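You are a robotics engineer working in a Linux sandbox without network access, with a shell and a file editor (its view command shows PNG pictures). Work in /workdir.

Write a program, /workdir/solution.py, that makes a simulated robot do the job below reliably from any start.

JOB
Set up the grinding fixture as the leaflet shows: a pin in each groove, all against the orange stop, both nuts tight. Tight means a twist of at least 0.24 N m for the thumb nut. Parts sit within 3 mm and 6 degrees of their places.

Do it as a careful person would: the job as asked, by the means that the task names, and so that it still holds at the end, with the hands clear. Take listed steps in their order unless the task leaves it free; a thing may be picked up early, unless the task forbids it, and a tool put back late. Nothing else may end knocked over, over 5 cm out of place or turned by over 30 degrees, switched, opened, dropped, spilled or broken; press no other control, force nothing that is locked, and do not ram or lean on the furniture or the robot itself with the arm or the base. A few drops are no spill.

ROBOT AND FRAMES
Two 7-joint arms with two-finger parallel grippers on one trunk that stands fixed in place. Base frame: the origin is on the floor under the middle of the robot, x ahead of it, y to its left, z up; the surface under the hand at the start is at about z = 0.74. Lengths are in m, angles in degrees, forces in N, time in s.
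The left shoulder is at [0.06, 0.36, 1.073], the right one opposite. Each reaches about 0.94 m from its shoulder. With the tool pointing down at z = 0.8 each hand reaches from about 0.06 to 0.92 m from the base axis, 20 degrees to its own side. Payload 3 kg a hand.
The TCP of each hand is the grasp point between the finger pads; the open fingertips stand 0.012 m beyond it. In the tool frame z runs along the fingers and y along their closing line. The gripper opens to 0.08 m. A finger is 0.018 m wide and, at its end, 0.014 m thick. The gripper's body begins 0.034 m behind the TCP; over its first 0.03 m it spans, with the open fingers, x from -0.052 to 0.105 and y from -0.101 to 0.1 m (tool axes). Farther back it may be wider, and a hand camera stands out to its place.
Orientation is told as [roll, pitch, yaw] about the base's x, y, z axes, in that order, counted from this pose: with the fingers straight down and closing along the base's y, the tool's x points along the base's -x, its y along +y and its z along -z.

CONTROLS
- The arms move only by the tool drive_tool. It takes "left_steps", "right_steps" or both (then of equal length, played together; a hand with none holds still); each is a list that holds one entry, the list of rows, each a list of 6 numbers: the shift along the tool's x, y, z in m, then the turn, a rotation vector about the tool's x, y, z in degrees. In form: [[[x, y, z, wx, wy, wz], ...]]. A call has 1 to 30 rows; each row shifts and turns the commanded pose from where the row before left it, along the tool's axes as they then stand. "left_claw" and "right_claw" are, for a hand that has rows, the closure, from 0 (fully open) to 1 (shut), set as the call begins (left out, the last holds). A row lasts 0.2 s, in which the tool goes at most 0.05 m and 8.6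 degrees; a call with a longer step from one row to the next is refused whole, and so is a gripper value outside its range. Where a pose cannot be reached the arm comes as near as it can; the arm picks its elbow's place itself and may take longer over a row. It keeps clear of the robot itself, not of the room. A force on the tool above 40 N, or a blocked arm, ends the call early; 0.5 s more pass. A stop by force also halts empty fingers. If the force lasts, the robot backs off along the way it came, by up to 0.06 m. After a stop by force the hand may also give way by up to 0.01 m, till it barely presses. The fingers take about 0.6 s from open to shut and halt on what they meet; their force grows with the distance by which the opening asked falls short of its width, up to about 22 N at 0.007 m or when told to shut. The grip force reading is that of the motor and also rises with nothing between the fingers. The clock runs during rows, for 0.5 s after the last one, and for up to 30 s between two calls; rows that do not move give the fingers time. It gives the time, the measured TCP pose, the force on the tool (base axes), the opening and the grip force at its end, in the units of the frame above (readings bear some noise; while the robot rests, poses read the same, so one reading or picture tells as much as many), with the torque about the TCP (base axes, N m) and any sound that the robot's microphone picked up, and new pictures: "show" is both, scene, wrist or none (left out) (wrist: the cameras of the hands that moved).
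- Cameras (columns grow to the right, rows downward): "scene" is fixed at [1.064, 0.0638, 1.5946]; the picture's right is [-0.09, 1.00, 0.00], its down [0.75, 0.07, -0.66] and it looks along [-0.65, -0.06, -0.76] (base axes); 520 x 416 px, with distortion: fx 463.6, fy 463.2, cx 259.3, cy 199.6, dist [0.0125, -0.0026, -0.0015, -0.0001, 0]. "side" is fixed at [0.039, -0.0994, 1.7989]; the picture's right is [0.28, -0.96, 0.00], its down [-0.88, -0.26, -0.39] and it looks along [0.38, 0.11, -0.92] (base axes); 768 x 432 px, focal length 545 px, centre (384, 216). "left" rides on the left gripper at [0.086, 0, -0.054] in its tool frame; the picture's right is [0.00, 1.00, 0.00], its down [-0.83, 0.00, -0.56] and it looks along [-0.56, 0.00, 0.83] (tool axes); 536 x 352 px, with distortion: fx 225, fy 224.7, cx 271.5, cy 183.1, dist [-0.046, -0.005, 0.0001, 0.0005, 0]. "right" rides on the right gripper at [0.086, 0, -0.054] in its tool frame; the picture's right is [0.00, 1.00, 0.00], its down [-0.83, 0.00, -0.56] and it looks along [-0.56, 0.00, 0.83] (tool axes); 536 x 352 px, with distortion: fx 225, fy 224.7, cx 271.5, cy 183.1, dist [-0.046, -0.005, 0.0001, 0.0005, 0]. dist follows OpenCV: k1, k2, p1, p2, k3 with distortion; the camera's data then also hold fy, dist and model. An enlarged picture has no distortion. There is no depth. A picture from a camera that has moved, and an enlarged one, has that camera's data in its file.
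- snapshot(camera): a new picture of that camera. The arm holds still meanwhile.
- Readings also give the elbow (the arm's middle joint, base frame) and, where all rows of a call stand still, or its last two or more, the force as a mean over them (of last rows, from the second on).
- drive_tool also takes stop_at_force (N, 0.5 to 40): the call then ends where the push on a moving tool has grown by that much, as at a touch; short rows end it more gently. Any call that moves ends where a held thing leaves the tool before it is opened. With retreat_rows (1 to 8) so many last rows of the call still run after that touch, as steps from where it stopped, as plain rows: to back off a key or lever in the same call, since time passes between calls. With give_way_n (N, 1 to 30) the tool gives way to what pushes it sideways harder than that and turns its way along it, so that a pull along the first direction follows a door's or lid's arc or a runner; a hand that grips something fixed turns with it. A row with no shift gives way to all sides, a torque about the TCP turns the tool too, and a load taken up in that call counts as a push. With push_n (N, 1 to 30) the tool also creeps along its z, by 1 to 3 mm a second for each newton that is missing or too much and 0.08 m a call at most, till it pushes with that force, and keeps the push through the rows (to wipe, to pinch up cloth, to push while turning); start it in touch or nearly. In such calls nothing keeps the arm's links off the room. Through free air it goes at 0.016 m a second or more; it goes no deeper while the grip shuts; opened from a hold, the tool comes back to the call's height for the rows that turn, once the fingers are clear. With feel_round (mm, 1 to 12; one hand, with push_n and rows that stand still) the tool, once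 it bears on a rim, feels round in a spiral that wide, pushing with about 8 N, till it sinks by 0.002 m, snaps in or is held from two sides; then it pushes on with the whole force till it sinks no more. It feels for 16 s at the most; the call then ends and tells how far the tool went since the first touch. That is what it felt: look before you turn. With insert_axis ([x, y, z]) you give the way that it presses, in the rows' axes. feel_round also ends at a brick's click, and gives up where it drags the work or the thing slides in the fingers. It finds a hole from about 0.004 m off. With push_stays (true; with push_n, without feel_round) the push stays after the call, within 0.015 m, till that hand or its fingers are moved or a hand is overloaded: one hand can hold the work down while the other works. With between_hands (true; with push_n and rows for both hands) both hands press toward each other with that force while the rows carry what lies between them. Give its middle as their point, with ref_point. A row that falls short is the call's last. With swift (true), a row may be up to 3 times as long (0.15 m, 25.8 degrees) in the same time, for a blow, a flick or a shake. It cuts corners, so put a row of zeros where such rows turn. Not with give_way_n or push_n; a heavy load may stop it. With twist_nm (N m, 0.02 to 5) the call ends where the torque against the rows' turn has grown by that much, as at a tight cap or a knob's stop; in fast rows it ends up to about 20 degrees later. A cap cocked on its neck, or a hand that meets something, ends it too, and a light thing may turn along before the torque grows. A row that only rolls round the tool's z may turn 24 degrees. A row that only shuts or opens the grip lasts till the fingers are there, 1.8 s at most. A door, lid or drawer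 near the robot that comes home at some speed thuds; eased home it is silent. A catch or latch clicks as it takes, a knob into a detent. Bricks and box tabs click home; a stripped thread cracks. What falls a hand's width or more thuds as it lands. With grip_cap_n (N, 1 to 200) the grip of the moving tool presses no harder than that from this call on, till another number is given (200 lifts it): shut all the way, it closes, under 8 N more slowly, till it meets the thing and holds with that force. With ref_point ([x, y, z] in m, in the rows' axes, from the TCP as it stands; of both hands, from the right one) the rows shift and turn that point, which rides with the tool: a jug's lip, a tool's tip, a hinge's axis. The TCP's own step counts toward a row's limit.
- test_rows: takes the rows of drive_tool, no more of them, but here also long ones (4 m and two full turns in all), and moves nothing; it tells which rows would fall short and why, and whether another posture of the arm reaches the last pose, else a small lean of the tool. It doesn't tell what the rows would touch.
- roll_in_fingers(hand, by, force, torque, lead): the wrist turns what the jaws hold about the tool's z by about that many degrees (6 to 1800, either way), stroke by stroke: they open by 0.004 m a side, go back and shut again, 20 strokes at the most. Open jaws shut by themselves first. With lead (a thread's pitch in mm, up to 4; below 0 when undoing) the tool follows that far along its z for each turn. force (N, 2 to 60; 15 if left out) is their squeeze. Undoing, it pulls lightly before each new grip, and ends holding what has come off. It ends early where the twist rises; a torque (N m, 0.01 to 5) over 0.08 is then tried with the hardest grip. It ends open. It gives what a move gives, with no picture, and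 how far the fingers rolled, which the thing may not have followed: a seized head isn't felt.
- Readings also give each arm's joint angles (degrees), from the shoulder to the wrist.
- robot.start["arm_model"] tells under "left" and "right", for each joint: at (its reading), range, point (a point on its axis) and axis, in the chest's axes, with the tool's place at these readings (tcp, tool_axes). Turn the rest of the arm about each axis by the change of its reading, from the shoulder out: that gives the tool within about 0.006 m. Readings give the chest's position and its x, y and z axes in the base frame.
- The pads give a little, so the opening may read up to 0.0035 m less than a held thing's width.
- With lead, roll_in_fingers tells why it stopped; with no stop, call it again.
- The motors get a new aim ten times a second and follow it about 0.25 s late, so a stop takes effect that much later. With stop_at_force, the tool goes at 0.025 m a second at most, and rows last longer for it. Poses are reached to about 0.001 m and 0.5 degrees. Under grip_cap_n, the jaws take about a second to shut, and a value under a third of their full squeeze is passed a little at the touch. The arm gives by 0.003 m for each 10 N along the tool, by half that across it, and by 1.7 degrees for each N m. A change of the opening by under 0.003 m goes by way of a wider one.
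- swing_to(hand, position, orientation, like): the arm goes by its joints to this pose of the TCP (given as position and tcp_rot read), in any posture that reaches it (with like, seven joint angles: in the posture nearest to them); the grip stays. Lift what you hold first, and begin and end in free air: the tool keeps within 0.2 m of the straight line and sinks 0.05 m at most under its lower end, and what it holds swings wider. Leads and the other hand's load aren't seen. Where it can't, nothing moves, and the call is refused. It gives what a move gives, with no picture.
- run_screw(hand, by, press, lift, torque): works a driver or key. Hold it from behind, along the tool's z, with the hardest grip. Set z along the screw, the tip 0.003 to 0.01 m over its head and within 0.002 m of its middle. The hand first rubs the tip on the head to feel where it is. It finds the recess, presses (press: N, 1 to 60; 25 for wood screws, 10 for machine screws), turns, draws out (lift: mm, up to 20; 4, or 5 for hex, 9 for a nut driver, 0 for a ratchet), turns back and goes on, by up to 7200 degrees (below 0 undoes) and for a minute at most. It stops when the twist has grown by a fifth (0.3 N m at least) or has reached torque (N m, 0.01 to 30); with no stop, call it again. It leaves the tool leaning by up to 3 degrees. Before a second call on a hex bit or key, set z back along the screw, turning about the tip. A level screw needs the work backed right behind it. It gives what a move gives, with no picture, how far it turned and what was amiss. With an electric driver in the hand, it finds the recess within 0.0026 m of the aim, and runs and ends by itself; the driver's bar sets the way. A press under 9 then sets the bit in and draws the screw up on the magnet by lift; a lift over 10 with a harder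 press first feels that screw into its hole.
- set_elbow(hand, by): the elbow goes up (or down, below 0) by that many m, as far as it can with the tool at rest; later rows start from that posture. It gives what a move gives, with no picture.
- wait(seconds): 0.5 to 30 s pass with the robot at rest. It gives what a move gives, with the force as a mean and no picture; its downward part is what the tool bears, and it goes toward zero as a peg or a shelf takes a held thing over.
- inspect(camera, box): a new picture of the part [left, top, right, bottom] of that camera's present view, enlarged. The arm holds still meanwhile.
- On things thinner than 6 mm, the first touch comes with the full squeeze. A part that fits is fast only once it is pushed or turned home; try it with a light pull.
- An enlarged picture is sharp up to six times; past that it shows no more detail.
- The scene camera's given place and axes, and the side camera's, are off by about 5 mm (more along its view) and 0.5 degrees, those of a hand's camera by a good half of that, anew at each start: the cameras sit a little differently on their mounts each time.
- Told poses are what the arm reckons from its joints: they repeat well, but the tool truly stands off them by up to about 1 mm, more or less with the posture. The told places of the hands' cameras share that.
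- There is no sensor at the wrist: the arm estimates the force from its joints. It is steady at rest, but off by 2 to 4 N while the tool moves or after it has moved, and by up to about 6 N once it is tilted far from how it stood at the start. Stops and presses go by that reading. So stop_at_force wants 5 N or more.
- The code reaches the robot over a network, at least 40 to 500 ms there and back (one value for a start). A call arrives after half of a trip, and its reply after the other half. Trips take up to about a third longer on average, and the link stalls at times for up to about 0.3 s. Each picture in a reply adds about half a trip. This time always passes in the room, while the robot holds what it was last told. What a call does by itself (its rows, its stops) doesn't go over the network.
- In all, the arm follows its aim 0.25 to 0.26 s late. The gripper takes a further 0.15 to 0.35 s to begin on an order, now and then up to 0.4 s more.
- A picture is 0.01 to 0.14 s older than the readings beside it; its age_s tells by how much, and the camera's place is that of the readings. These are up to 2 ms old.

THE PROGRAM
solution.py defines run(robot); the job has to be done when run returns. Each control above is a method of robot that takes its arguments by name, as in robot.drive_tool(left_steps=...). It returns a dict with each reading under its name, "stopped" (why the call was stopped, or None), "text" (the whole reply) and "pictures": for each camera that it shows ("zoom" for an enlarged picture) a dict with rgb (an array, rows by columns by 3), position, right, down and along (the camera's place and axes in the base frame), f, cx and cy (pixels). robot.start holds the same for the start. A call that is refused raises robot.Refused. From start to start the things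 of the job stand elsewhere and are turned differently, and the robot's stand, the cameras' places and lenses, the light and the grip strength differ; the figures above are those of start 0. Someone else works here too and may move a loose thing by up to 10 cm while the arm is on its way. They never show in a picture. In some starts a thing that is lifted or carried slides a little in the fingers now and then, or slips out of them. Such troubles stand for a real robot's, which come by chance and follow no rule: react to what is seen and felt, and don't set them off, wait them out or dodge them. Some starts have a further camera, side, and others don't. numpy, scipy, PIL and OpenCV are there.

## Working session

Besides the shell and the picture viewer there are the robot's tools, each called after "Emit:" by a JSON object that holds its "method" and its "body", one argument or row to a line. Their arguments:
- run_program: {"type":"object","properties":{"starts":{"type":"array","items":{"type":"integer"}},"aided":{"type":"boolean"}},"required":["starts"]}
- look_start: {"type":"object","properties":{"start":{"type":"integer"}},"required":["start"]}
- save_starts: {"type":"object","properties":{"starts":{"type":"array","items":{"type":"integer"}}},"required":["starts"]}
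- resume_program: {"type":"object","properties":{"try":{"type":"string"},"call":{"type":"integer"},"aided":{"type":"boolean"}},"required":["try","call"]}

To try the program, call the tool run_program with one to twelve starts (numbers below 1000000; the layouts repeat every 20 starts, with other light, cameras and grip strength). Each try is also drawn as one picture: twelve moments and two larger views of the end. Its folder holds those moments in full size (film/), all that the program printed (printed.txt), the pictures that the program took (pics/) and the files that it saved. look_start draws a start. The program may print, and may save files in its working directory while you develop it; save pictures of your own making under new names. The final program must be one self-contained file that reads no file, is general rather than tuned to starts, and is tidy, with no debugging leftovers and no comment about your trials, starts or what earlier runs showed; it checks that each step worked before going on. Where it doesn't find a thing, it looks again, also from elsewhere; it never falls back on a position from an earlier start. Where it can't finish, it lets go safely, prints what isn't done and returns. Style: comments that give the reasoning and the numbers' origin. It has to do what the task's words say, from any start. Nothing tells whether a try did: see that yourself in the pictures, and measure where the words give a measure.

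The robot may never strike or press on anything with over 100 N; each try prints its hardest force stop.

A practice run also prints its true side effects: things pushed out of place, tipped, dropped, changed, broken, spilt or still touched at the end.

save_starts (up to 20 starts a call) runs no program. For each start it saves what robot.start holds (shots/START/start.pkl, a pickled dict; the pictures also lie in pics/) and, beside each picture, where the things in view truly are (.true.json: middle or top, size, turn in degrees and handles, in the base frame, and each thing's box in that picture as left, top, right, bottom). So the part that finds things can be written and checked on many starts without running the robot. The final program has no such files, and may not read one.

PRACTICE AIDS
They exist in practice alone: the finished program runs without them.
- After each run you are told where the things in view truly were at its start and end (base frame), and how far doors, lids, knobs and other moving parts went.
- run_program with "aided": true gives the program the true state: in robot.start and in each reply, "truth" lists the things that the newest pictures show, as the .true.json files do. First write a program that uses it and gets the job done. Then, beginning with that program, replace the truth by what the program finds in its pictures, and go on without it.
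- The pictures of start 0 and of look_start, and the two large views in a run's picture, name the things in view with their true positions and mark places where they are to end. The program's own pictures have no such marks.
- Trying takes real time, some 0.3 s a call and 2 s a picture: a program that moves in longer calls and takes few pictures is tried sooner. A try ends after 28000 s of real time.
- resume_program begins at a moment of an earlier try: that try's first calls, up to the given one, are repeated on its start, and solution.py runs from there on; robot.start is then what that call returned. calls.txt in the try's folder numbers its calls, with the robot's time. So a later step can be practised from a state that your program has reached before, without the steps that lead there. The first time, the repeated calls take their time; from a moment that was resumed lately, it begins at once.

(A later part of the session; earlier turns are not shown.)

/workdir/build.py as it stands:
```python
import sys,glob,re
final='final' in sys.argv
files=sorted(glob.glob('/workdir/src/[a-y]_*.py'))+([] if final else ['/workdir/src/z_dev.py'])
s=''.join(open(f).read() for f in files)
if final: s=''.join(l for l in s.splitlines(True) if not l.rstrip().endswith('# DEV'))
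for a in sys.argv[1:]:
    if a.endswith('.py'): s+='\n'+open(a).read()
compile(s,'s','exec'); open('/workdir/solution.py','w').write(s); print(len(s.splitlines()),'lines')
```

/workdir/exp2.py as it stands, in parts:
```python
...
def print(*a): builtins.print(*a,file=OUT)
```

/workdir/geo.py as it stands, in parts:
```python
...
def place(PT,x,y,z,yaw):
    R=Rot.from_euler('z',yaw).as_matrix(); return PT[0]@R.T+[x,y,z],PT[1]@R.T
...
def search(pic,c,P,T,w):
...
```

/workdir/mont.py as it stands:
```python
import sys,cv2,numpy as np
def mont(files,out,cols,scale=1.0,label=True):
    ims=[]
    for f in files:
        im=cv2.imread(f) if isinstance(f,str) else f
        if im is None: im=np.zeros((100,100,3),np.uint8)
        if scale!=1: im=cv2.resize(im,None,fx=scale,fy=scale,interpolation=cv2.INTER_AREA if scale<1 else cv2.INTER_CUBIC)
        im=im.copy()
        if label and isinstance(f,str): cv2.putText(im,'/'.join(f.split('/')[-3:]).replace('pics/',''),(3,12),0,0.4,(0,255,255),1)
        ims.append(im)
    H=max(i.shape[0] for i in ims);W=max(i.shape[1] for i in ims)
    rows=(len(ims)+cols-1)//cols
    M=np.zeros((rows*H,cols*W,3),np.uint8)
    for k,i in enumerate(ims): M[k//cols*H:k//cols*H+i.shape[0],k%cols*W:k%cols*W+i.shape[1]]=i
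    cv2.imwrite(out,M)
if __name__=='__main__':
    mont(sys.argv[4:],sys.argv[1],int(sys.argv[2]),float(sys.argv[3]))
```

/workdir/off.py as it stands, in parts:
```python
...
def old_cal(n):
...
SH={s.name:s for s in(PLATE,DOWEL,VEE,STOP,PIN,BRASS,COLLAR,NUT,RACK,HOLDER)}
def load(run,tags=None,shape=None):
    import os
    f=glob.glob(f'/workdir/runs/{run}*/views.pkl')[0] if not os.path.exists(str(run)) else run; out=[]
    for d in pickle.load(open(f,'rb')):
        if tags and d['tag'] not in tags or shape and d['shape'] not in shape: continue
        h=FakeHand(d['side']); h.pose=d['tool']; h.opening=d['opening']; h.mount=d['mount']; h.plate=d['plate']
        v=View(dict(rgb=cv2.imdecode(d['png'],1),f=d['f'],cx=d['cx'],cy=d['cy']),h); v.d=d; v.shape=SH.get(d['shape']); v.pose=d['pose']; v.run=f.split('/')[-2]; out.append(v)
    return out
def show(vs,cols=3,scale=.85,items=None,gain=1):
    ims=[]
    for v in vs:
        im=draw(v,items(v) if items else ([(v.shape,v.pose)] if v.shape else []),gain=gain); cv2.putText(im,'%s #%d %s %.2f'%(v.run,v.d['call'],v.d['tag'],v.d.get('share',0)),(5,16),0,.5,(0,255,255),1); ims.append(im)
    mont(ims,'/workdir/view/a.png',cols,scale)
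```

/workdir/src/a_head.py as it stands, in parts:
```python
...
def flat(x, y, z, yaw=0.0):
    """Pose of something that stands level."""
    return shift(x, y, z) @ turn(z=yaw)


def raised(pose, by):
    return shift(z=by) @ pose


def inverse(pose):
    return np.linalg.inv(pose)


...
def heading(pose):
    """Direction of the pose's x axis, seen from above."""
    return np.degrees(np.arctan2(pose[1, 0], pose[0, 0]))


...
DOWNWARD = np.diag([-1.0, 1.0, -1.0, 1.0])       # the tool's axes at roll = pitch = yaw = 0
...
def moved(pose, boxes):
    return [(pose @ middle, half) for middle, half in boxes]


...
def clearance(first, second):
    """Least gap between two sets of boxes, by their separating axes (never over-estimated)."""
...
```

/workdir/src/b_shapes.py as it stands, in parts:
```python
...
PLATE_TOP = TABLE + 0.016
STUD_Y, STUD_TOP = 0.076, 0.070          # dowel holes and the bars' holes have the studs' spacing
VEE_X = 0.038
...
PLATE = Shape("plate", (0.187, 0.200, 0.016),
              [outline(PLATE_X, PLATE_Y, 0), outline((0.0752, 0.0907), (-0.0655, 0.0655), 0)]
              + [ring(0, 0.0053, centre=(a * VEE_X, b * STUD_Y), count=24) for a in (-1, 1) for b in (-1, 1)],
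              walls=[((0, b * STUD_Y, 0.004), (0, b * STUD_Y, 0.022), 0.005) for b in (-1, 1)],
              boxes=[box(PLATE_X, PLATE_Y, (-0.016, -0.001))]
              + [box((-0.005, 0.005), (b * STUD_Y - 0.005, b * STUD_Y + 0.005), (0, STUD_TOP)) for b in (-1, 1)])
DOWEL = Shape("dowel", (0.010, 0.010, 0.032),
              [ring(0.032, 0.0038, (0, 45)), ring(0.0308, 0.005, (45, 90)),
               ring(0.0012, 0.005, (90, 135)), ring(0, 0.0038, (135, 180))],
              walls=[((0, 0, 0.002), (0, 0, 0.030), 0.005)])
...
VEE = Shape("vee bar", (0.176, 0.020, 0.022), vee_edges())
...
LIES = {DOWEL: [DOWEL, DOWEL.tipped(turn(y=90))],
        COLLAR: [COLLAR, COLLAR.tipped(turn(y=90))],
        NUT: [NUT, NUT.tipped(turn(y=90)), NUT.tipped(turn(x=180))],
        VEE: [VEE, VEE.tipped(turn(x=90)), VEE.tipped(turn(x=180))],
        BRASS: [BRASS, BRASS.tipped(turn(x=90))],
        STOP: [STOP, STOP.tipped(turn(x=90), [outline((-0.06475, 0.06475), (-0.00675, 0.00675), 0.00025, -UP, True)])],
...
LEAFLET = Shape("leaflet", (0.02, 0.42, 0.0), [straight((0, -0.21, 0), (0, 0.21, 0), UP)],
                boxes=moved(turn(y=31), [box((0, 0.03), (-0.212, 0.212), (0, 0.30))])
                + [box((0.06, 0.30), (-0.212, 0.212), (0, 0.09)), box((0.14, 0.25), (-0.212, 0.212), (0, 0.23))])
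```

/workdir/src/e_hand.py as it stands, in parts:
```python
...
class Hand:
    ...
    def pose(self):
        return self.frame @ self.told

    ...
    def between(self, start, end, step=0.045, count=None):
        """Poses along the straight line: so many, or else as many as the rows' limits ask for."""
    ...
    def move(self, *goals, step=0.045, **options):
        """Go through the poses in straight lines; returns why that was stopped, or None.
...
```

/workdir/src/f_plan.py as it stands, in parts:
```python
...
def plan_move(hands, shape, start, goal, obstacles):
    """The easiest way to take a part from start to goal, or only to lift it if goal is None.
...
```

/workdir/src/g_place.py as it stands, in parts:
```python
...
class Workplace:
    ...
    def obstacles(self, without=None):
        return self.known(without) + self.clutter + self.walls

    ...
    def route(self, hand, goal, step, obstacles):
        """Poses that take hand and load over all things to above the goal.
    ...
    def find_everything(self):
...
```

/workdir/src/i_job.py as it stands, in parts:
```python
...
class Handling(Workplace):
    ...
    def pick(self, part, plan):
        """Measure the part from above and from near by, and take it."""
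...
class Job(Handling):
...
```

```bash
cd /workdir; cat >> off.py <<'E'
def things_of(v): return [(LIES.get(SH.get(n),[SH.get(n,LEAFLET)])[k],p) for n,k,p in v.d['things']]
def seek_items(v): return [(LIES[v.shape][v.d['lie']],v.pose)] if v.pose is not None else []
E
python3 - <<'E'
from off import *
vs=load('020_start8',['seek'])[:3]+load('020_start6',['seek'])[:3]
show(vs,3,.8,items=lambda v: seek_items(v)+[t for t in things_of(v) if t[0] is PLATE])
E
grep -E "^(SEAT|CHECK)" runs/020_start8/dev.txt; grep -E "^ *#12[2-9]" runs/020_start8/dev.txt | cut -c1-200
```

```text
SEAT dowel [-0.29 -0.41  0.5 ][-0.26 -0.03  0.19]
CHECK dowel 0.939 [-0.13 -0.05  0.08][ 0.25 -0.08 -0.  ]
SEAT dowel [ 0.34 -0.68  0.05][ 0.01  0.18 -0.01]
CHECK dowel 0.990 [ 0.26 -0.33  0.17][0.41 0.11 0.  ]
SEAT dowel [ 0.06 -0.21  0.08][ 0.01 -0.1  -0.11]
CHECK dowel 0.878 [0.11 0.07 0.19][0.01 0.06 0.  ]
SEAT dowel [0.29 0.11 0.27][-0.2  -0.03  0.14]
CHECK dowel 0.939 [0.32 0.12 0.24][-0.02  0.14 -0.  ]
   #122 t277 r [ 698.8 -186.1  943.4] [0.0, -0.1, 0.2] F [1.2, -0.5, -0.1] w 0.080 J [28, 28, -14, 100, 8, 53, 10] E [26, -28, 131] {'right_claw': 0.0}  
   #124 t283 r [ 707.1 -188.7  944.3] [0.0, -0.1, 89.9] F [2.1, 1.0, -0.2] w 0.080 J [15, 28, -1, 98, 0, 54, -75] E [27, -30, 131] {'right_claw': 0.0}  
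   #126 t289 r [ 647.1 -180.6  934.3] [0.0, 19.8, 180.0] F [1.3, -0.6, -1.6] w 0.080 J [7, 16, 10, 126, -23, 21, -144] E [22, -33, 135] {'right_claw': 0.0}  
   #128 t299 r [ 370.3 -402.9 1078.8] [-0.1, 0.4, 5.8] F [0.2, 1.7, -0.5] w 0.080 J [-8, -44, 0, 156, 0, 68, -14] E [-10, -34, 136] {}  
   #129 t301 r [ 360.4 -410.  1079. ] [0.1, -0.1, 0.3] F [1.6, 0.5, -0.4] w 0.080 J [-10, -46, 0, 158, 0, 68, -10] E [-11, -33, 135] {}  
```

View /workdir/view/a.png

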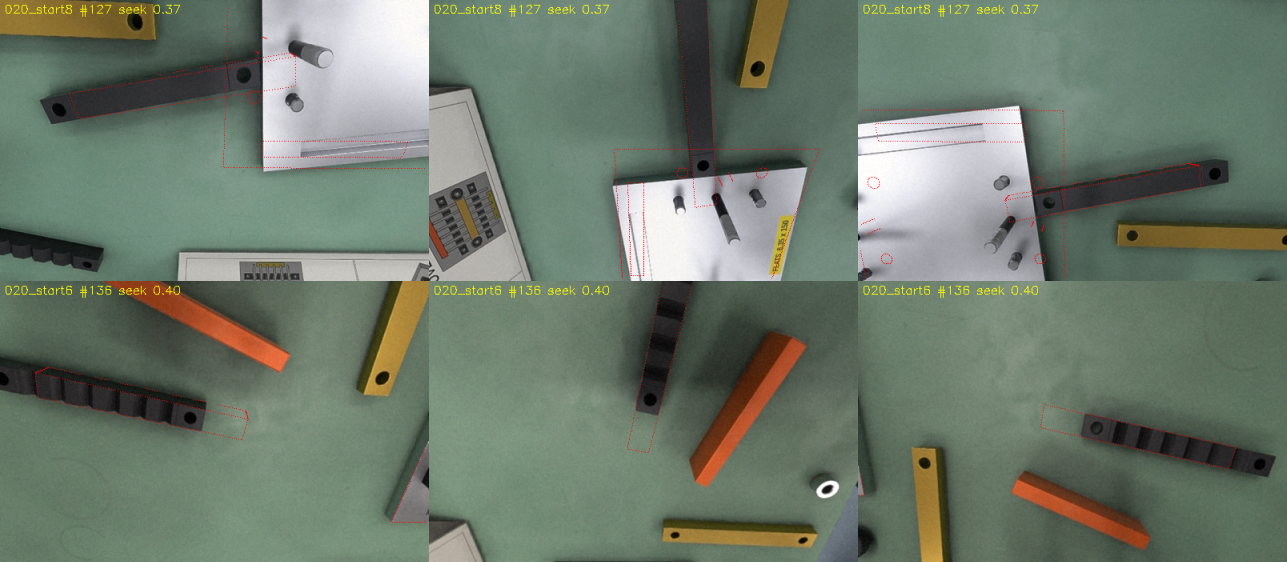

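```bash
cd /workdir; cat >> off.py <<'E'
def dev(*a): pass
def keep(*a,**k): pass
def trace(*a): pass
def delta(a,b): return ''
def fmt(v): return ''
class FakeRobot:
    start=pickle.load(open('/workdir/shots/0/start.pkl','rb'))
def set_pose(h,pose,opening=0.08):
    h.reading=dict(h.reading); h.reading[h.side+'_position']=pose[:3,3].copy(); h.reading[h.side+'_tcp_rot']=Rotation.from_matrix((pose@DOWNWARD)[:3,:3]).as_euler('xyz',degrees=True); h.reading[h.side+'_grip_width']=opening
def survey_of(key):
    if isinstance(key,int):
        d,H,V=old_cal(key); return [v for v in V if v.tag=='survey'],H['right'].plate
    V=load(key,['survey'])[:12]; L=load(key,['pick','check'])
    for v in V:
        same=[w for w in L if w.hand.side==v.hand.side]
        if same: v.hand.mount=same[0].hand.mount
    import re
    m=re.search(r'CAL right \S+ \S+ \[(.*?)\] \[(.*?)\]',open(glob.glob(f'/workdir/runs/{key}*/dev.txt')[0]).read()); p=list(map(float,m[1].split()))
    return V,flat(p[0]/1e3,p[1]/1e3,PLATE_TOP,float(m[2].split()[2]))
def job_of(key):
    V,plate=survey_of(key); j=Job(FakeRobot()); j.survey=lambda:V; j.calibrate=lambda h:flat(*plate[:2,3],PLATE_TOP,heading(plate)); j.find_everything(); return j
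LAY={0:0,1:'014_start1',2:'020_start2',3:'020_start3',4:'010_start4',5:25,6:6,7:7,8:'020_start8',9:9,11:11,12:12,13:'020_start13',15:15,17:17,18:18,19:'020_start19'}
E
cat > t10.py <<'E'
from off import *
j=job_of('020_start8'); P=j.fixed[PLATE]
for d,(x,y) in zip([p for p in j.parts if p.shape is DOWEL],itertools.product((VEE_X,-VEE_X),(-STUD_Y,STUD_Y))): d.pose=P@flat(x,y,-.012)
v=min([p for p in j.parts if p.shape is VEE],key=lambda p:p.pose[0,3]); pl=plan_move(j.hands,VEE,v.pose,P@flat(VEE_X,0,0,90),j.obstacles(v)); h=pl.hand
set_pose(h,pl.pick@pl.grip,0.02); h.part=v; h.held=inverse(pl.grip); v.pose=None
goal=raised(pl.place@pl.grip,.034); R=j.route(h,goal,.02,j.obstacles()); last=h.pose; row=0
for p in R+[goal]:
    for q in h.between(last,p,.02):
        row+=1; c=min(clearance(moved(r@h.held,VEE.boxes),j.obstacles()) for r in h.between(last,q,count=5)); last=q; print(row,np.round(q[:3,3]*1e3).astype(int),round(c*1e3),end=' | ')
E
python3 t10.py; echo; grep -E "^FOUND (pin rack|dowel holder)" runs/020_start*/dev.txt | cut -c6-90
```

```text
1 [ 662 -325  771] 21 | 2 [ 672 -319  771] 23 | 3 [ 682 -313  771] 33 | 4 [ 691 -306  771] 43 | 5 [ 699 -298  771] 35 | 6 [ 705 -288  771] 26 | 7 [ 710 -277  786] 15 | 8 [ 714 -264  786] 12 | 9 [ 715 -250  786] 12 | 10 [ 714 -233  786] 12 | 11 [ 712 -215  786] 12 | 12 [ 710 -205  795] 14 | 13 [ 708 -194  804] 23 | 14 [ 705 -183  804] 21 | 15 [ 702 -172  804] 18 | 16 [ 698 -161  805] 15 | 17 [ 694 -149  807] 12 | 18 [ 690 -137  807] 12 | 19 [ 686 -125  807] 12 | 20 [ 682 -112  807] 12 | 21 [ 677 -100  807] 12 | 22 [673 -87 807] 12 | 23 [668 -75 807] 12 | 24 [668 -75 809] 12 | 
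020_start0/dev.txt:FOUND pin rack 0.763 [521.95 282.69] 161.460
020_start0/dev.txt:FOUND dowel holder 0.937 [389.04 263.9 ] 89.994
020_start13/dev.txt:FOUND pin rack 0.639 [884.18 373.99] 7.380
020_start13/dev.txt:FOUND dowel holder 0.942 [440. 214.] 90.006
020_start19/dev.txt:FOUND pin rack 0.790 [636.67 302.48] 16.080
020_start19/dev.txt:FOUND dowel holder 0.941 [491.96 311.97] 89.337
020_start2/dev.txt:FOUND pin rack 0.749 [683.19 242.68] 175.080
020_start2/dev.txt:FOUND dowel holder 0.948 [540.93 262.93] 89.337
020_start3/dev.txt:FOUND pin rack 0.641 [878.99 393.82] 7.380
020_start3/dev.txt:FOUND dowel holder 0.949 [439.97 215.  ] 89.994
020_start6/dev.txt:FOUND pin rack 0.639 [811.45 197.59] 13.920
020_start6/dev.txt:FOUND dowel holder 0.935 [591.   213.97] 89.337
020_start8/dev.txt:FOUND pin rack 0.751 [651.1  141.11] 6.540
020_start8/dev.txt:FOUND dowel holder 0.945 [488.97 166.93] 90.663
```

```bash
cd /workdir; cat > x_e.py <<'E'
def real_run(robot):
    robot.start['pictures']={'right':robot.snapshot(camera='right')['pictures']['right']}; h=Hand(robot,'right'); top=h.pose
    P=[[662,-325,771],[672,-319,771],[682,-313,771],[691,-306,771],[699,-298,771],[705,-288,771],[710,-277,786],[714,-264,786],[715,-250,786],[714,-233,786],[712,-215,786],[710,-205,795],[708,-194,804],[705,-183,804],[702,-172,804],[698,-161,805]]
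    def st():
        T=robot.snapshot(camera='scene')['truth']; T=T['things'] if isinstance(T,dict) else T
        v=[t for t in T if 'vee' in t['name'] and t['centre'][0]<.78]; d=[t['centre'][:2] for t in T if 'dowel' in t['name'] and t['centre'][0]>.63 and t['centre'][1]<-.08]
        return [(t['centre'],t['yaw'],t['tilt']) for t in v],d
    for a,b in((0,3),(3,6),(6,8),(8,10),(10,12),(12,14),(14,16)):
        G=[]
        for p in P[a:b]:
            g=top.copy(); g[:3,3]=np.array(p)/1e3; G.append(g)
        s=h.move(*G,step=.02); print(b,h.opening,h.reading['right_contact_force'],*st(),(s or '')[:50])
        if h.opening<.01: break
E
python3 build.py x_e.py
```

```text
1676 lines
```

Emit:
{"method": "resume_program", "body": {
  "try": "020_start8",
  "call": 120,
  "aided": true
}}

```text
start 8: the program ran to its end; ended at 274 s after 9 calls; force stops 0; side effects: none; picture: runs/021_start8/film.png
truly, at the start (base frame, m): steel dowel middle [0.788, 0.181, 0.756], turned -143.0 degrees; steel dowel middle [0.545, 0.121, 0.756], turned -32.0 degrees; steel dowel middle [0.462, 0.007, 0.756], turned 84.0 degrees; steel dowel middle [0.766, -0.113, 0.756], turned -169.0 degrees; grooved vee bar middle [0.663, -0.326, 0.751], turned 93.0 degrees; grooved vee bar middle [0.835, -0.405, 0.751], turned -105.0 degrees; orange end stop middle [0.444, -0.332, 0.761], turned 111.0 degrees; pin blank middle [0.64, 0.211, 0.767], turned -84.0 degrees; pin blank middle [0.649, 0.184, 0.767], turned -84.0 degrees; pin blank middle [0.65, 0.156, 0.767], turned -84.0 degrees; pin blank middle [0.65, 0.127, 0.767], turned -84.0 degrees; pin blank middle [0.659, 0.1, 0.767], turned -84.0 degrees; pin blank middle [0.659, 0.072, 0.767], turned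 -84.0 degrees; brass clamp bar middle [0.614, -0.317, 0.748], turned -92.0 degrees; spacer collar middle [0.552, -0.388, 0.748], turned -167.0 degrees; spacer collar middle [0.505, -0.266, 0.748], turned -41.0 degrees
truly, at the end (base frame, m): steel dowel middle [0.592, 0.001, 0.76], turned -157.0 degrees; steel dowel middle [0.668, 0.001, 0.76], turned 103.0 degrees; steel dowel middle [0.592, -0.151, 0.76], turned 127.0 degrees; steel dowel middle [0.668, -0.151, 0.76], turned 119.0 degrees; grooved vee bar middle [0.716, -0.264, 0.751], turned 88.0 degrees; grooved vee bar middle [0.835, -0.405, 0.751], turned -105.0 degrees; orange end stop middle [0.444, -0.332, 0.761], turned 111.0 degrees; pin blank middle [0.64, 0.211, 0.767], turned -84.0 degrees; pin blank middle [0.649, 0.184, 0.767], turned -84.0 degrees; pin blank middle [0.65, 0.156, 0.767], turned -84.0 degrees; pin blank middle [0.65, 0.127, 0.767], turned -84.0 degrees; pin blank middle [0.659, 0.1, 0.767], turned -84.0 degrees; pin blank middle [0.659, 0.072, 0.767], turned -84.0 degrees; brass clamp bar middle [0.614, -0.317, 0.748], turned -92.0 degrees; spacer collar middle [0.552, -0.388, 0.748], turned -167.0 degrees; spacer collar middle [0.505, -0.266, 0.748], turned -41.0 degrees
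3 0.02 [2.8, 0.6, -5.9] [([0.682, -0.313, 0.764], 93.0, 0)] [[0.668, -0.151]] 
6 0.02 [1.0, -0.9, 1.2] [([0.706, -0.299, 0.751], 92.0, 0)] [[0.668, -0.151]] 
8 0.02 [2.4, 1.1, -5.3] [([0.714, -0.274, 0.764], 93.0, 1)] [[0.668, -0.151]] 
10 0.0 [1.9, 1.3, -0.6] [([0.716, -0.264, 0.751], 88.0, 0)] [[0.668, -0.151]] stopped in row 4 (right hand): the held thing left
```

```bash
cd /workdir && ls && wc -l src/*.py && cat build.py && cat src/a_head.py src/b_shapes.py
```

```text
build.py
d1.pkl
data
exp1.py
exp2.py
g1.py
g2.py
g3.py
geo.py
keep_g_job_v1.py
keep_v1.py
lib0.py
mont.py
off.py
pics
runs
shots
solution.py
src
start0
t1.py
t10.py
t2.py
t3.py
t4.py
t5.py
t6.py
t7.py
t8.py
t9.py
view
x_e.py
x_nut.py
x_q.py
  183 src/a_head.py
  162 src/b_shapes.py
  163 src/c_edges.py
  172 src/d_find.py
  160 src/e_hand.py
  107 src/f_plan.py
  210 src/g_place.py
  121 src/h_seek.py
  349 src/i_job.py
   35 src/z_dev.py
 1662 total
import sys,glob,re
final='final' in sys.argv
files=sorted(glob.glob('/workdir/src/[a-y]_*.py'))+([] if final else ['/workdir/src/z_dev.py'])
s=''.join(open(f).read() for f in files)
if final: s=''.join(l for l in s.splitlines(True) if not l.rstrip().endswith('# DEV'))
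for a in sys.argv[1:]:
    if a.endswith('.py'): s+='\n'+open(a).read()
compile(s,'s','exec'); open('/workdir/solution.py','w').write(s); print(len(s.splitlines()),'lines')
"""Set up the grinding fixture in the order of the leaflet.

Dowels, vee bars, stop, pins, brass bar, collars, thumb nuts.  Only the two hand cameras are used:
they survey the table, are calibrated on the base plate, and measure each part on the table, in the
fingers and in its place by fitting its edges.  Lengths are in m, angles in degrees unless said.
"""
import itertools

import cv2
import numpy as np
from scipy.ndimage import maximum_filter1d
from scipy.optimize import least_squares
from scipy.spatial import ConvexHull
from scipy.spatial.transform import Rotation

TABLE = 0.740                    # height of the table, from the job's description
UP = np.array([0.0, 0.0, 1.0])


class Trouble(Exception):
    """A step did not work out; the message says how."""


# ---------------------------------------------------------------------------------------------
# Poses (4 x 4 matrices) and boxes
# ---------------------------------------------------------------------------------------------

def shift(x=0.0, y=0.0, z=0.0):
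    pose = np.eye(4)
    pose[:3, 3] = x, y, z
    return pose


def turn(x=0.0, y=0.0, z=0.0):
    """Turn by a rotation vector in degrees."""
    pose = np.eye(4)
    pose[:3, :3] = Rotation.from_rotvec([x, y, z], degrees=True).as_matrix()
    return pose


def flat(x, y, z, yaw=0.0):
    """Pose of something that stands level."""
    return shift(x, y, z) @ turn(z=yaw)


def raised(pose, by):
    return shift(z=by) @ pose


def inverse(pose):
    return np.linalg.inv(pose)


def apply(pose, points):
    return np.asarray(points, float) @ pose[:3, :3].T + pose[:3, 3]


def rotation_vector(pose):
    return Rotation.from_matrix(pose[:3, :3]).as_rotvec(degrees=True)


def heading(pose):
    """Direction of the pose's x axis, seen from above."""
    return np.degrees(np.arctan2(pose[1, 0], pose[0, 0]))


def wrap(angle, period=360.0):
    return (angle + period / 2) % period - period / 2


def unit(vectors):
    return vectors / (np.linalg.norm(vectors, axis=-1, keepdims=True) + 1e-12)


DOWNWARD = np.diag([-1.0, 1.0, -1.0, 1.0])       # the tool's axes at roll = pitch = yaw = 0


def tool_pose(position, yaw, lean=0.0):
    """The tool, turned about the vertical and leaning about its closing line."""
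    return flat(*position, yaw) @ turn(y=lean) @ DOWNWARD


def box(x, y, z):
    """A box from its three spans, as (pose of the middle, half sizes)."""
    spans = np.array([x, y, z], float)
    return shift(*spans.mean(1)), abs(spans[:, 1] - spans[:, 0]) / 2


def moved(pose, boxes):
    return [(pose @ middle, half) for middle, half in boxes]


def corners(boxes):
    signs = np.array(list(itertools.product((-1, 1), repeat=3)))
    return np.vstack([apply(middle, signs * half) for middle, half in boxes])


def clearance(first, second):
    """Least gap between two sets of boxes, by their separating axes (never over-estimated)."""
    if not first or not second:
        return 1.0
    (pose_a, half_a), (pose_b, half_b) = (map(np.array, zip(*boxes)) for boxes in (first, second))
    apart = pose_b[None, :, :3, 3] - pose_a[:, None, :3, 3]
    rough = np.linalg.norm(apart, axis=2) - np.add.outer(*(np.linalg.norm(h, axis=1) for h in (half_a, half_b)))
    i, j = np.nonzero(rough < 0.05)                # only near pairs are worth the exact test
    if len(i) == 0:
        return 0.05
    a, b = pose_a[i, :3, :3].transpose(0, 2, 1), pose_b[j, :3, :3].transpose(0, 2, 1)
    axes = unit(np.concatenate([a, b, np.cross(a[:, :, None], b[:, None]).reshape(-1, 9, 3)], 1))
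    gaps = abs(axes @ apart[i, j][..., None]) - abs(axes @ a.transpose(0, 2, 1)) @ half_a[i][..., None] \
        - abs(axes @ b.transpose(0, 2, 1)) @ half_b[j][..., None]
    gaps[np.linalg.norm(axes, axis=2) < 0.5] = -1.0      # parallel edges give no axis
    return min(0.05, gaps.max(1).min())


def entering(starts, ends, middle, half):
    """At what share of its way each line enters the box; infinite if it does not."""
    into = inverse(middle)
    starts = apply(into, starts)
    way = apply(into, ends) - starts + 1e-12
    low, high = (-half - starts) / way, (half - starts) / way
    enter, leave = np.minimum(low, high).max(-1), np.maximum(low, high).min(-1)
    return np.where((enter < leave) & (leave > 0), enter, np.inf)


def hidden(eye, points, boxes):
    """Which of the points have one of the boxes between them and the eye."""
    return np.any([entering(eye, points, *each) < 1 for each in boxes], 0)


def surface(boxes, spacing=0.011):
    """Points all over the faces of the boxes."""
    points = []
    for middle, half in boxes:
        grid = np.array(list(itertools.product(*(np.linspace(-1, 1, int(2 * h / spacing) + 2) for h in half))))
        points.append(apply(middle, grid[abs(grid).max(1) == 1] * half))
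    return np.vstack(points)


class Relief:
    """The heights of the things on the table, each widened by a margin, on a 4 mm grid."""
    CELL, CORNER, SIZE = 0.004, np.array([-0.1, -0.9]), (360, 450)

    def __init__(self, boxes, margin):
        self.heights = np.full(self.SIZE, TABLE)
        for middle, half in boxes:
            half = half + margin * (1 - abs(middle[2, :3]))
            cells = self.cells(corners([(middle, half)]))
            i, j = np.mgrid[cells[0].min():cells[0].max() + 1, cells[1].min():cells[1].max() + 1]
            floor = np.dstack([np.dstack([i, j]) * self.CELL + self.CORNER, np.full(i.shape, TABLE)])
            self.heights[i, j] = np.maximum(self.heights[i, j], TABLE + 1 - entering(floor + UP, floor, middle, half))

    def cells(self, points):
        cells = np.clip(np.rint((points[..., :2] - self.CORNER) / self.CELL).astype(int), 0, np.array(self.SIZE) - 1)
        return cells[..., 0], cells[..., 1]

    def under(self, points):
        return self.heights[self.cells(points)]

    def lift(self, points):
        """By how much a set of points has to rise to lie on top of all things."""
        return (self.under(points) - points[..., 2]).max(-1)


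def finger_boxes(opening):
    """The fingers in the tool frame: 14 mm thick at the pads, 26 mm thick farther up."""
    inner = opening / 2
    return [box((-wide, wide), (side * inner, side * (inner + thick)), z)
            for side in (-1, 1)
            for wide, thick, z in ((0.009, 0.0145, (-0.005, 0.012)), (0.010, 0.0205, (-0.013, -0.005)),
                                   (0.0105, 0.026, (-0.034, -0.013)))]


# The rest of the hand in the tool frame: body, connector, camera, wrist with its lug.
HAND_BODY = [box((-0.021, 0.021), (-0.102, 0.102), (-0.110, -0.034)),
             box((-0.052, -0.020), (-0.017, 0.017), (-0.080, -0.043)),
             box((0.020, 0.108), (-0.015, 0.015), (-0.085, -0.047)),
             box((-0.050, 0.050), (-0.090, 0.090), (-0.160, -0.107)),
             box((-0.060, 0.060), (-0.060, 0.060), (-0.280, -0.160))]


def hand_boxes(tool, opening):
    return moved(tool, finger_boxes(opening) + HAND_BODY)


# ---------------------------------------------------------------------------------------------
# The things of the job.  Their sizes were measured in close-up pictures from several sides.
# A thing's frame lies in the middle of its underside, with x along its length and z up.
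# An edge is a row of samples: point, direction, and the normals of the two faces that meet there.
# ---------------------------------------------------------------------------------------------

def straight(start, end, face, other_face=None, spacing=0.002):
    start, end = np.array(start, float), np.array(end, float)
    count = max(3, int(np.linalg.norm(end - start) / spacing))
    points = start + np.outer((np.arange(count) + 0.5) / count, end - start)
    rest = np.r_[unit(end - start), face, face if other_face is None else other_face]
    return np.c_[points, np.tile(rest, (count, 1))]


def ring(z, radius, slopes=(0, 0), centre=(0, 0), count=36):
    """A level circle between two faces whose normals lean outward from the vertical by the slopes."""
    angle = np.arange(count) * 2 * np.pi / count
    out = np.c_[np.cos(angle), np.sin(angle), np.zeros(count)]
    faces = [np.cos(slope) * UP + np.sin(slope) * out for slope in np.radians(slopes)]
    return np.c_[[*centre, z] + radius * out, np.cross(UP, out), faces[0], faces[1]]


def carried(pose, edges):
    return np.c_[apply(pose, edges[:, :3]), (edges[:, 3:].reshape(-1, 3) @ pose[:3, :3].T).reshape(-1, 9)]


def outline(x, y, z, face=UP, wall=False, spacing=0.002):
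    """A level rectangle; with wall, the sides of a block are its second faces."""
    ends = [(x[0], y[0]), (x[1], y[0]), (x[1], y[1]), (x[0], y[1])]
    sides = [(0, -1, 0), (1, 0, 0), (0, 1, 0), (-1, 0, 0)]
    return np.vstack([straight((*ends[k], z), (*ends[(k + 1) % 4], z), face, sides[k] if wall else None, spacing)
                      for k in range(4)])


def uprights(length, width, z):
    return np.vstack([straight((a * length / 2, b * width / 2, z[0]), (a * length / 2, b * width / 2, z[1]),
                               (a, 0, 0), (0, b, 0), 0.001) for a in (-1, 1) for b in (-1, 1)])


def block(length, width, height):
    x, y = (-length / 2, length / 2), (-width / 2, width / 2)
    return np.vstack([outline(x, y, height, UP, True), outline(x, y, 0, -UP, True),
                      uprights(length, width, (0, height))])


class Shape:
    """Sharp edges, round walls (start, end, radius) and bounding boxes of one kind of thing."""

    def __init__(self, name, size, edges, walls=(), boxes=None):
        self.name, self.size, self.edges, self.walls = name, np.array(size), np.vstack(edges), walls
        self.round = size[0] == size[1]
        self.boxes = boxes or [box((-size[0] / 2, size[0] / 2), (-size[1] / 2, size[1] / 2), (0, size[2]))]
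        self.kind, self.upright = self, np.eye(4)       # the thing the right way up, and its pose in this frame

    def tipped(self, turning, more_edges=()):
        """The same thing lying on another face, with its frame again in the middle of the underside."""
        size = np.round(abs(turning[:3, :3]) @ self.size, 6)
        upright = shift(z=size[2] / 2) @ turning @ shift(z=-self.size[2] / 2)
        other = Shape(self.name, size, [carried(upright, edges) for edges in (self.edges, *more_edges)],
                      [(*apply(upright, wall[:2]), wall[2]) for wall in self.walls])
        other.kind, other.upright = self, upright
        return other

    def seen_from(self, eye):
        """Points and directions of the edges and contours that face an eye (in the thing's frame)."""
        sight = unit(eye - self.edges[:, :3])
        facing = np.maximum((sight * self.edges[:, 6:9]).sum(1), (sight * self.edges[:, 9:]).sum(1))
        rows = [self.edges[facing > 0.12]]
        for start, end, radius in self.walls:
            start, end = np.array(start, float), np.array(end, float)
            axis = unit(end - start)
            toward = eye - start - axis * ((eye - start) @ axis)
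            near = min(radius / (np.linalg.norm(toward) + 1e-9), 1.0)
            for side in (-1, 1):
                out = radius * (near * unit(toward) + side * np.sqrt(1 - near ** 2) * np.cross(axis, unit(toward)))
                rows.append(straight(start + out, end + out, UP, spacing=max(0.0015, np.linalg.norm(end - start) / 40)))
        rows = np.vstack(rows)
        return rows[:, :3], rows[:, 3:6]


# The plate's frame lies on its top, midway between the studs, with x toward the slot.
PLATE_TOP = TABLE + 0.016
STUD_Y, STUD_TOP = 0.076, 0.070          # dowel holes and the bars' holes have the studs' spacing
VEE_X = 0.038
SLOT_X = 0.083
GROOVES = (np.arange(6) - 2.5) * 0.022
PLATE_X, PLATE_Y = (-0.0848, 0.1018), (-0.100, 0.100)
LABEL_X, LABEL_Y = (-0.082, -0.068), (-0.045, 0.045)

PLATE = Shape("plate", (0.187, 0.200, 0.016),
              [outline(PLATE_X, PLATE_Y, 0), outline((0.0752, 0.0907), (-0.0655, 0.0655), 0)]
              + [ring(0, 0.0053, centre=(a * VEE_X, b * STUD_Y), count=24) for a in (-1, 1) for b in (-1, 1)],
              walls=[((0, b * STUD_Y, 0.004), (0, b * STUD_Y, 0.022), 0.005) for b in (-1, 1)],
              boxes=[box(PLATE_X, PLATE_Y, (-0.016, -0.001))]
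              + [box((-0.005, 0.005), (b * STUD_Y - 0.005, b * STUD_Y + 0.005), (0, STUD_TOP)) for b in (-1, 1)])

DOWEL = Shape("dowel", (0.010, 0.010, 0.032),
              [ring(0.032, 0.0038, (0, 45)), ring(0.0308, 0.005, (45, 90)),
               ring(0.0012, 0.005, (90, 135)), ring(0, 0.0038, (135, 180))],
              walls=[((0, 0, 0.002), (0, 0, 0.030), 0.005)])

COLLAR = Shape("collar", (0.022, 0.022, 0.016),
               [ring(0.016, 0.0102, (0, 45)), ring(0.0152, 0.011, (45, 90)), ring(0.016, 0.0062),
                ring(0.015, 0.0052, (-45, -45)), ring(0.0008, 0.011, (90, 135)), ring(0, 0.0102, (135, 180)),
                ring(0, 0.0062, (180, 180))],
               walls=[((0, 0, 0.001), (0, 0, 0.015), 0.011)])

# The knurled head is 12 mm high and stands on a boss; its radius here is the knurls' mean.
NUT = Shape("thumb nut", (0.034, 0.034, 0.020),
            [ring(0.020, 0.0166, (0, 90), count=60), ring(0.020, 0.0052), ring(0.008, 0.0166, (90, 180), count=48)])


def vee_edges():
    """The block's edges, with the top ones cut where the 11 mm wide, 5.4 mm deep grooves cross."""
    edges = block(0.176, 0.020, 0.022)
    cut = (edges[:, 2] > 0.0219) & (abs(edges[:, :1] - GROOVES).min(1) < 0.0055)
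    flanks = [straight((x + a * 0.0055, b * 0.010, 0.022), (x, b * 0.010, 0.0166), unit(np.array([-a, 0, 1.0])),
                       spacing=0.0015) for x in GROOVES for a in (-1, 1) for b in (-1, 1)]
    return [edges[~cut]] + flanks + [ring(0.022, 0.0054, centre=(a * STUD_Y, 0)) for a in (-1, 1)]


VEE = Shape("vee bar", (0.176, 0.020, 0.022), vee_edges())
BRASS = Shape("brass bar", (0.180, 0.022, 0.016),
              [block(0.1798, 0.0218, 0.016)] + [ring(0.016, 0.0055, centre=(a * STUD_Y, 0)) for a in (-1, 1)])
# The stop's edges are rounded, so they show 0.25 mm inside the block.
STOP = Shape("stop", (0.130, 0.014, 0.042),
             [outline((-0.06475, 0.06475), (-0.00675, 0.00675), 0.04175, UP, True),
              uprights(0.1295, 0.0135, (0.006, 0.041))])

PIN_RADIUS, PIN_LENGTH = 0.003175, 0.150
PIN = Shape("pin", (PIN_LENGTH, 2 * PIN_RADIUS, 2 * PIN_RADIUS),
            [carried(shift(a * PIN_LENGTH / 2, 0, PIN_RADIUS) @ turn(y=90 * a), edge) for a in (-1, 1)
             for edge in (ring(0, 0.00255, (0, 45), count=30), ring(-0.0006, PIN_RADIUS, (45, 90), count=30))],
            walls=[((-0.074, 0, PIN_RADIUS), (0.074, 0, PIN_RADIUS), PIN_RADIUS)])

# How a part may lie after a fall, each a quarter turn from the one before.  Only the vee bar and the
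# nut differ upside down.
LIES = {DOWEL: [DOWEL, DOWEL.tipped(turn(y=90))],
        COLLAR: [COLLAR, COLLAR.tipped(turn(y=90))],
        NUT: [NUT, NUT.tipped(turn(y=90)), NUT.tipped(turn(x=180))],
        VEE: [VEE, VEE.tipped(turn(x=90)), VEE.tipped(turn(x=180))],
        BRASS: [BRASS, BRASS.tipped(turn(x=90))],
        STOP: [STOP, STOP.tipped(turn(x=90), [outline((-0.06475, 0.06475), (-0.00675, 0.00675), 0.00025, -UP, True)])],
        PIN: [PIN]}

HOLDER = Shape("dowel holder", (0.164, 0.040, 0.016), [block(0.164, 0.040, 0.016)])

# The rack's frame has x along the pins, which lie 28 mm apart in two combs.
RACK_PLACES = (np.arange(6) - 2.5) * 0.028
RACK_BED = 0.0238                        # height of a pin's underside in the rack
RACK = Shape("pin rack", (0.110, 0.174, 0.028),
             [outline(sorted((a * 0.041, a * 0.055)), (max(y - 0.0085, -0.087), min(y + 0.0085, 0.087)), 0.028)
              for a in (-1, 1) for y in (np.arange(7) - 3) * 0.028],
             boxes=[box((-0.062, 0.062), (-0.087, 0.087), (0, 0.008))]
             + [box((a * 0.041, a * 0.055), (-0.087, 0.087), (0, 0.028)) for a in (-1, 1)])

# The leaflet's frame lies on the middle of its foot; it is 0.42 m wide and leans back by 31 degrees.
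LEAFLET = Shape("leaflet", (0.02, 0.42, 0.0), [straight((0, -0.21, 0), (0, 0.21, 0), UP)],
                boxes=moved(turn(y=31), [box((0, 0.03), (-0.212, 0.212), (0, 0.30))])
                + [box((0.06, 0.30), (-0.212, 0.212), (0, 0.09)), box((0.14, 0.25), (-0.212, 0.212), (0, 0.23))])
```

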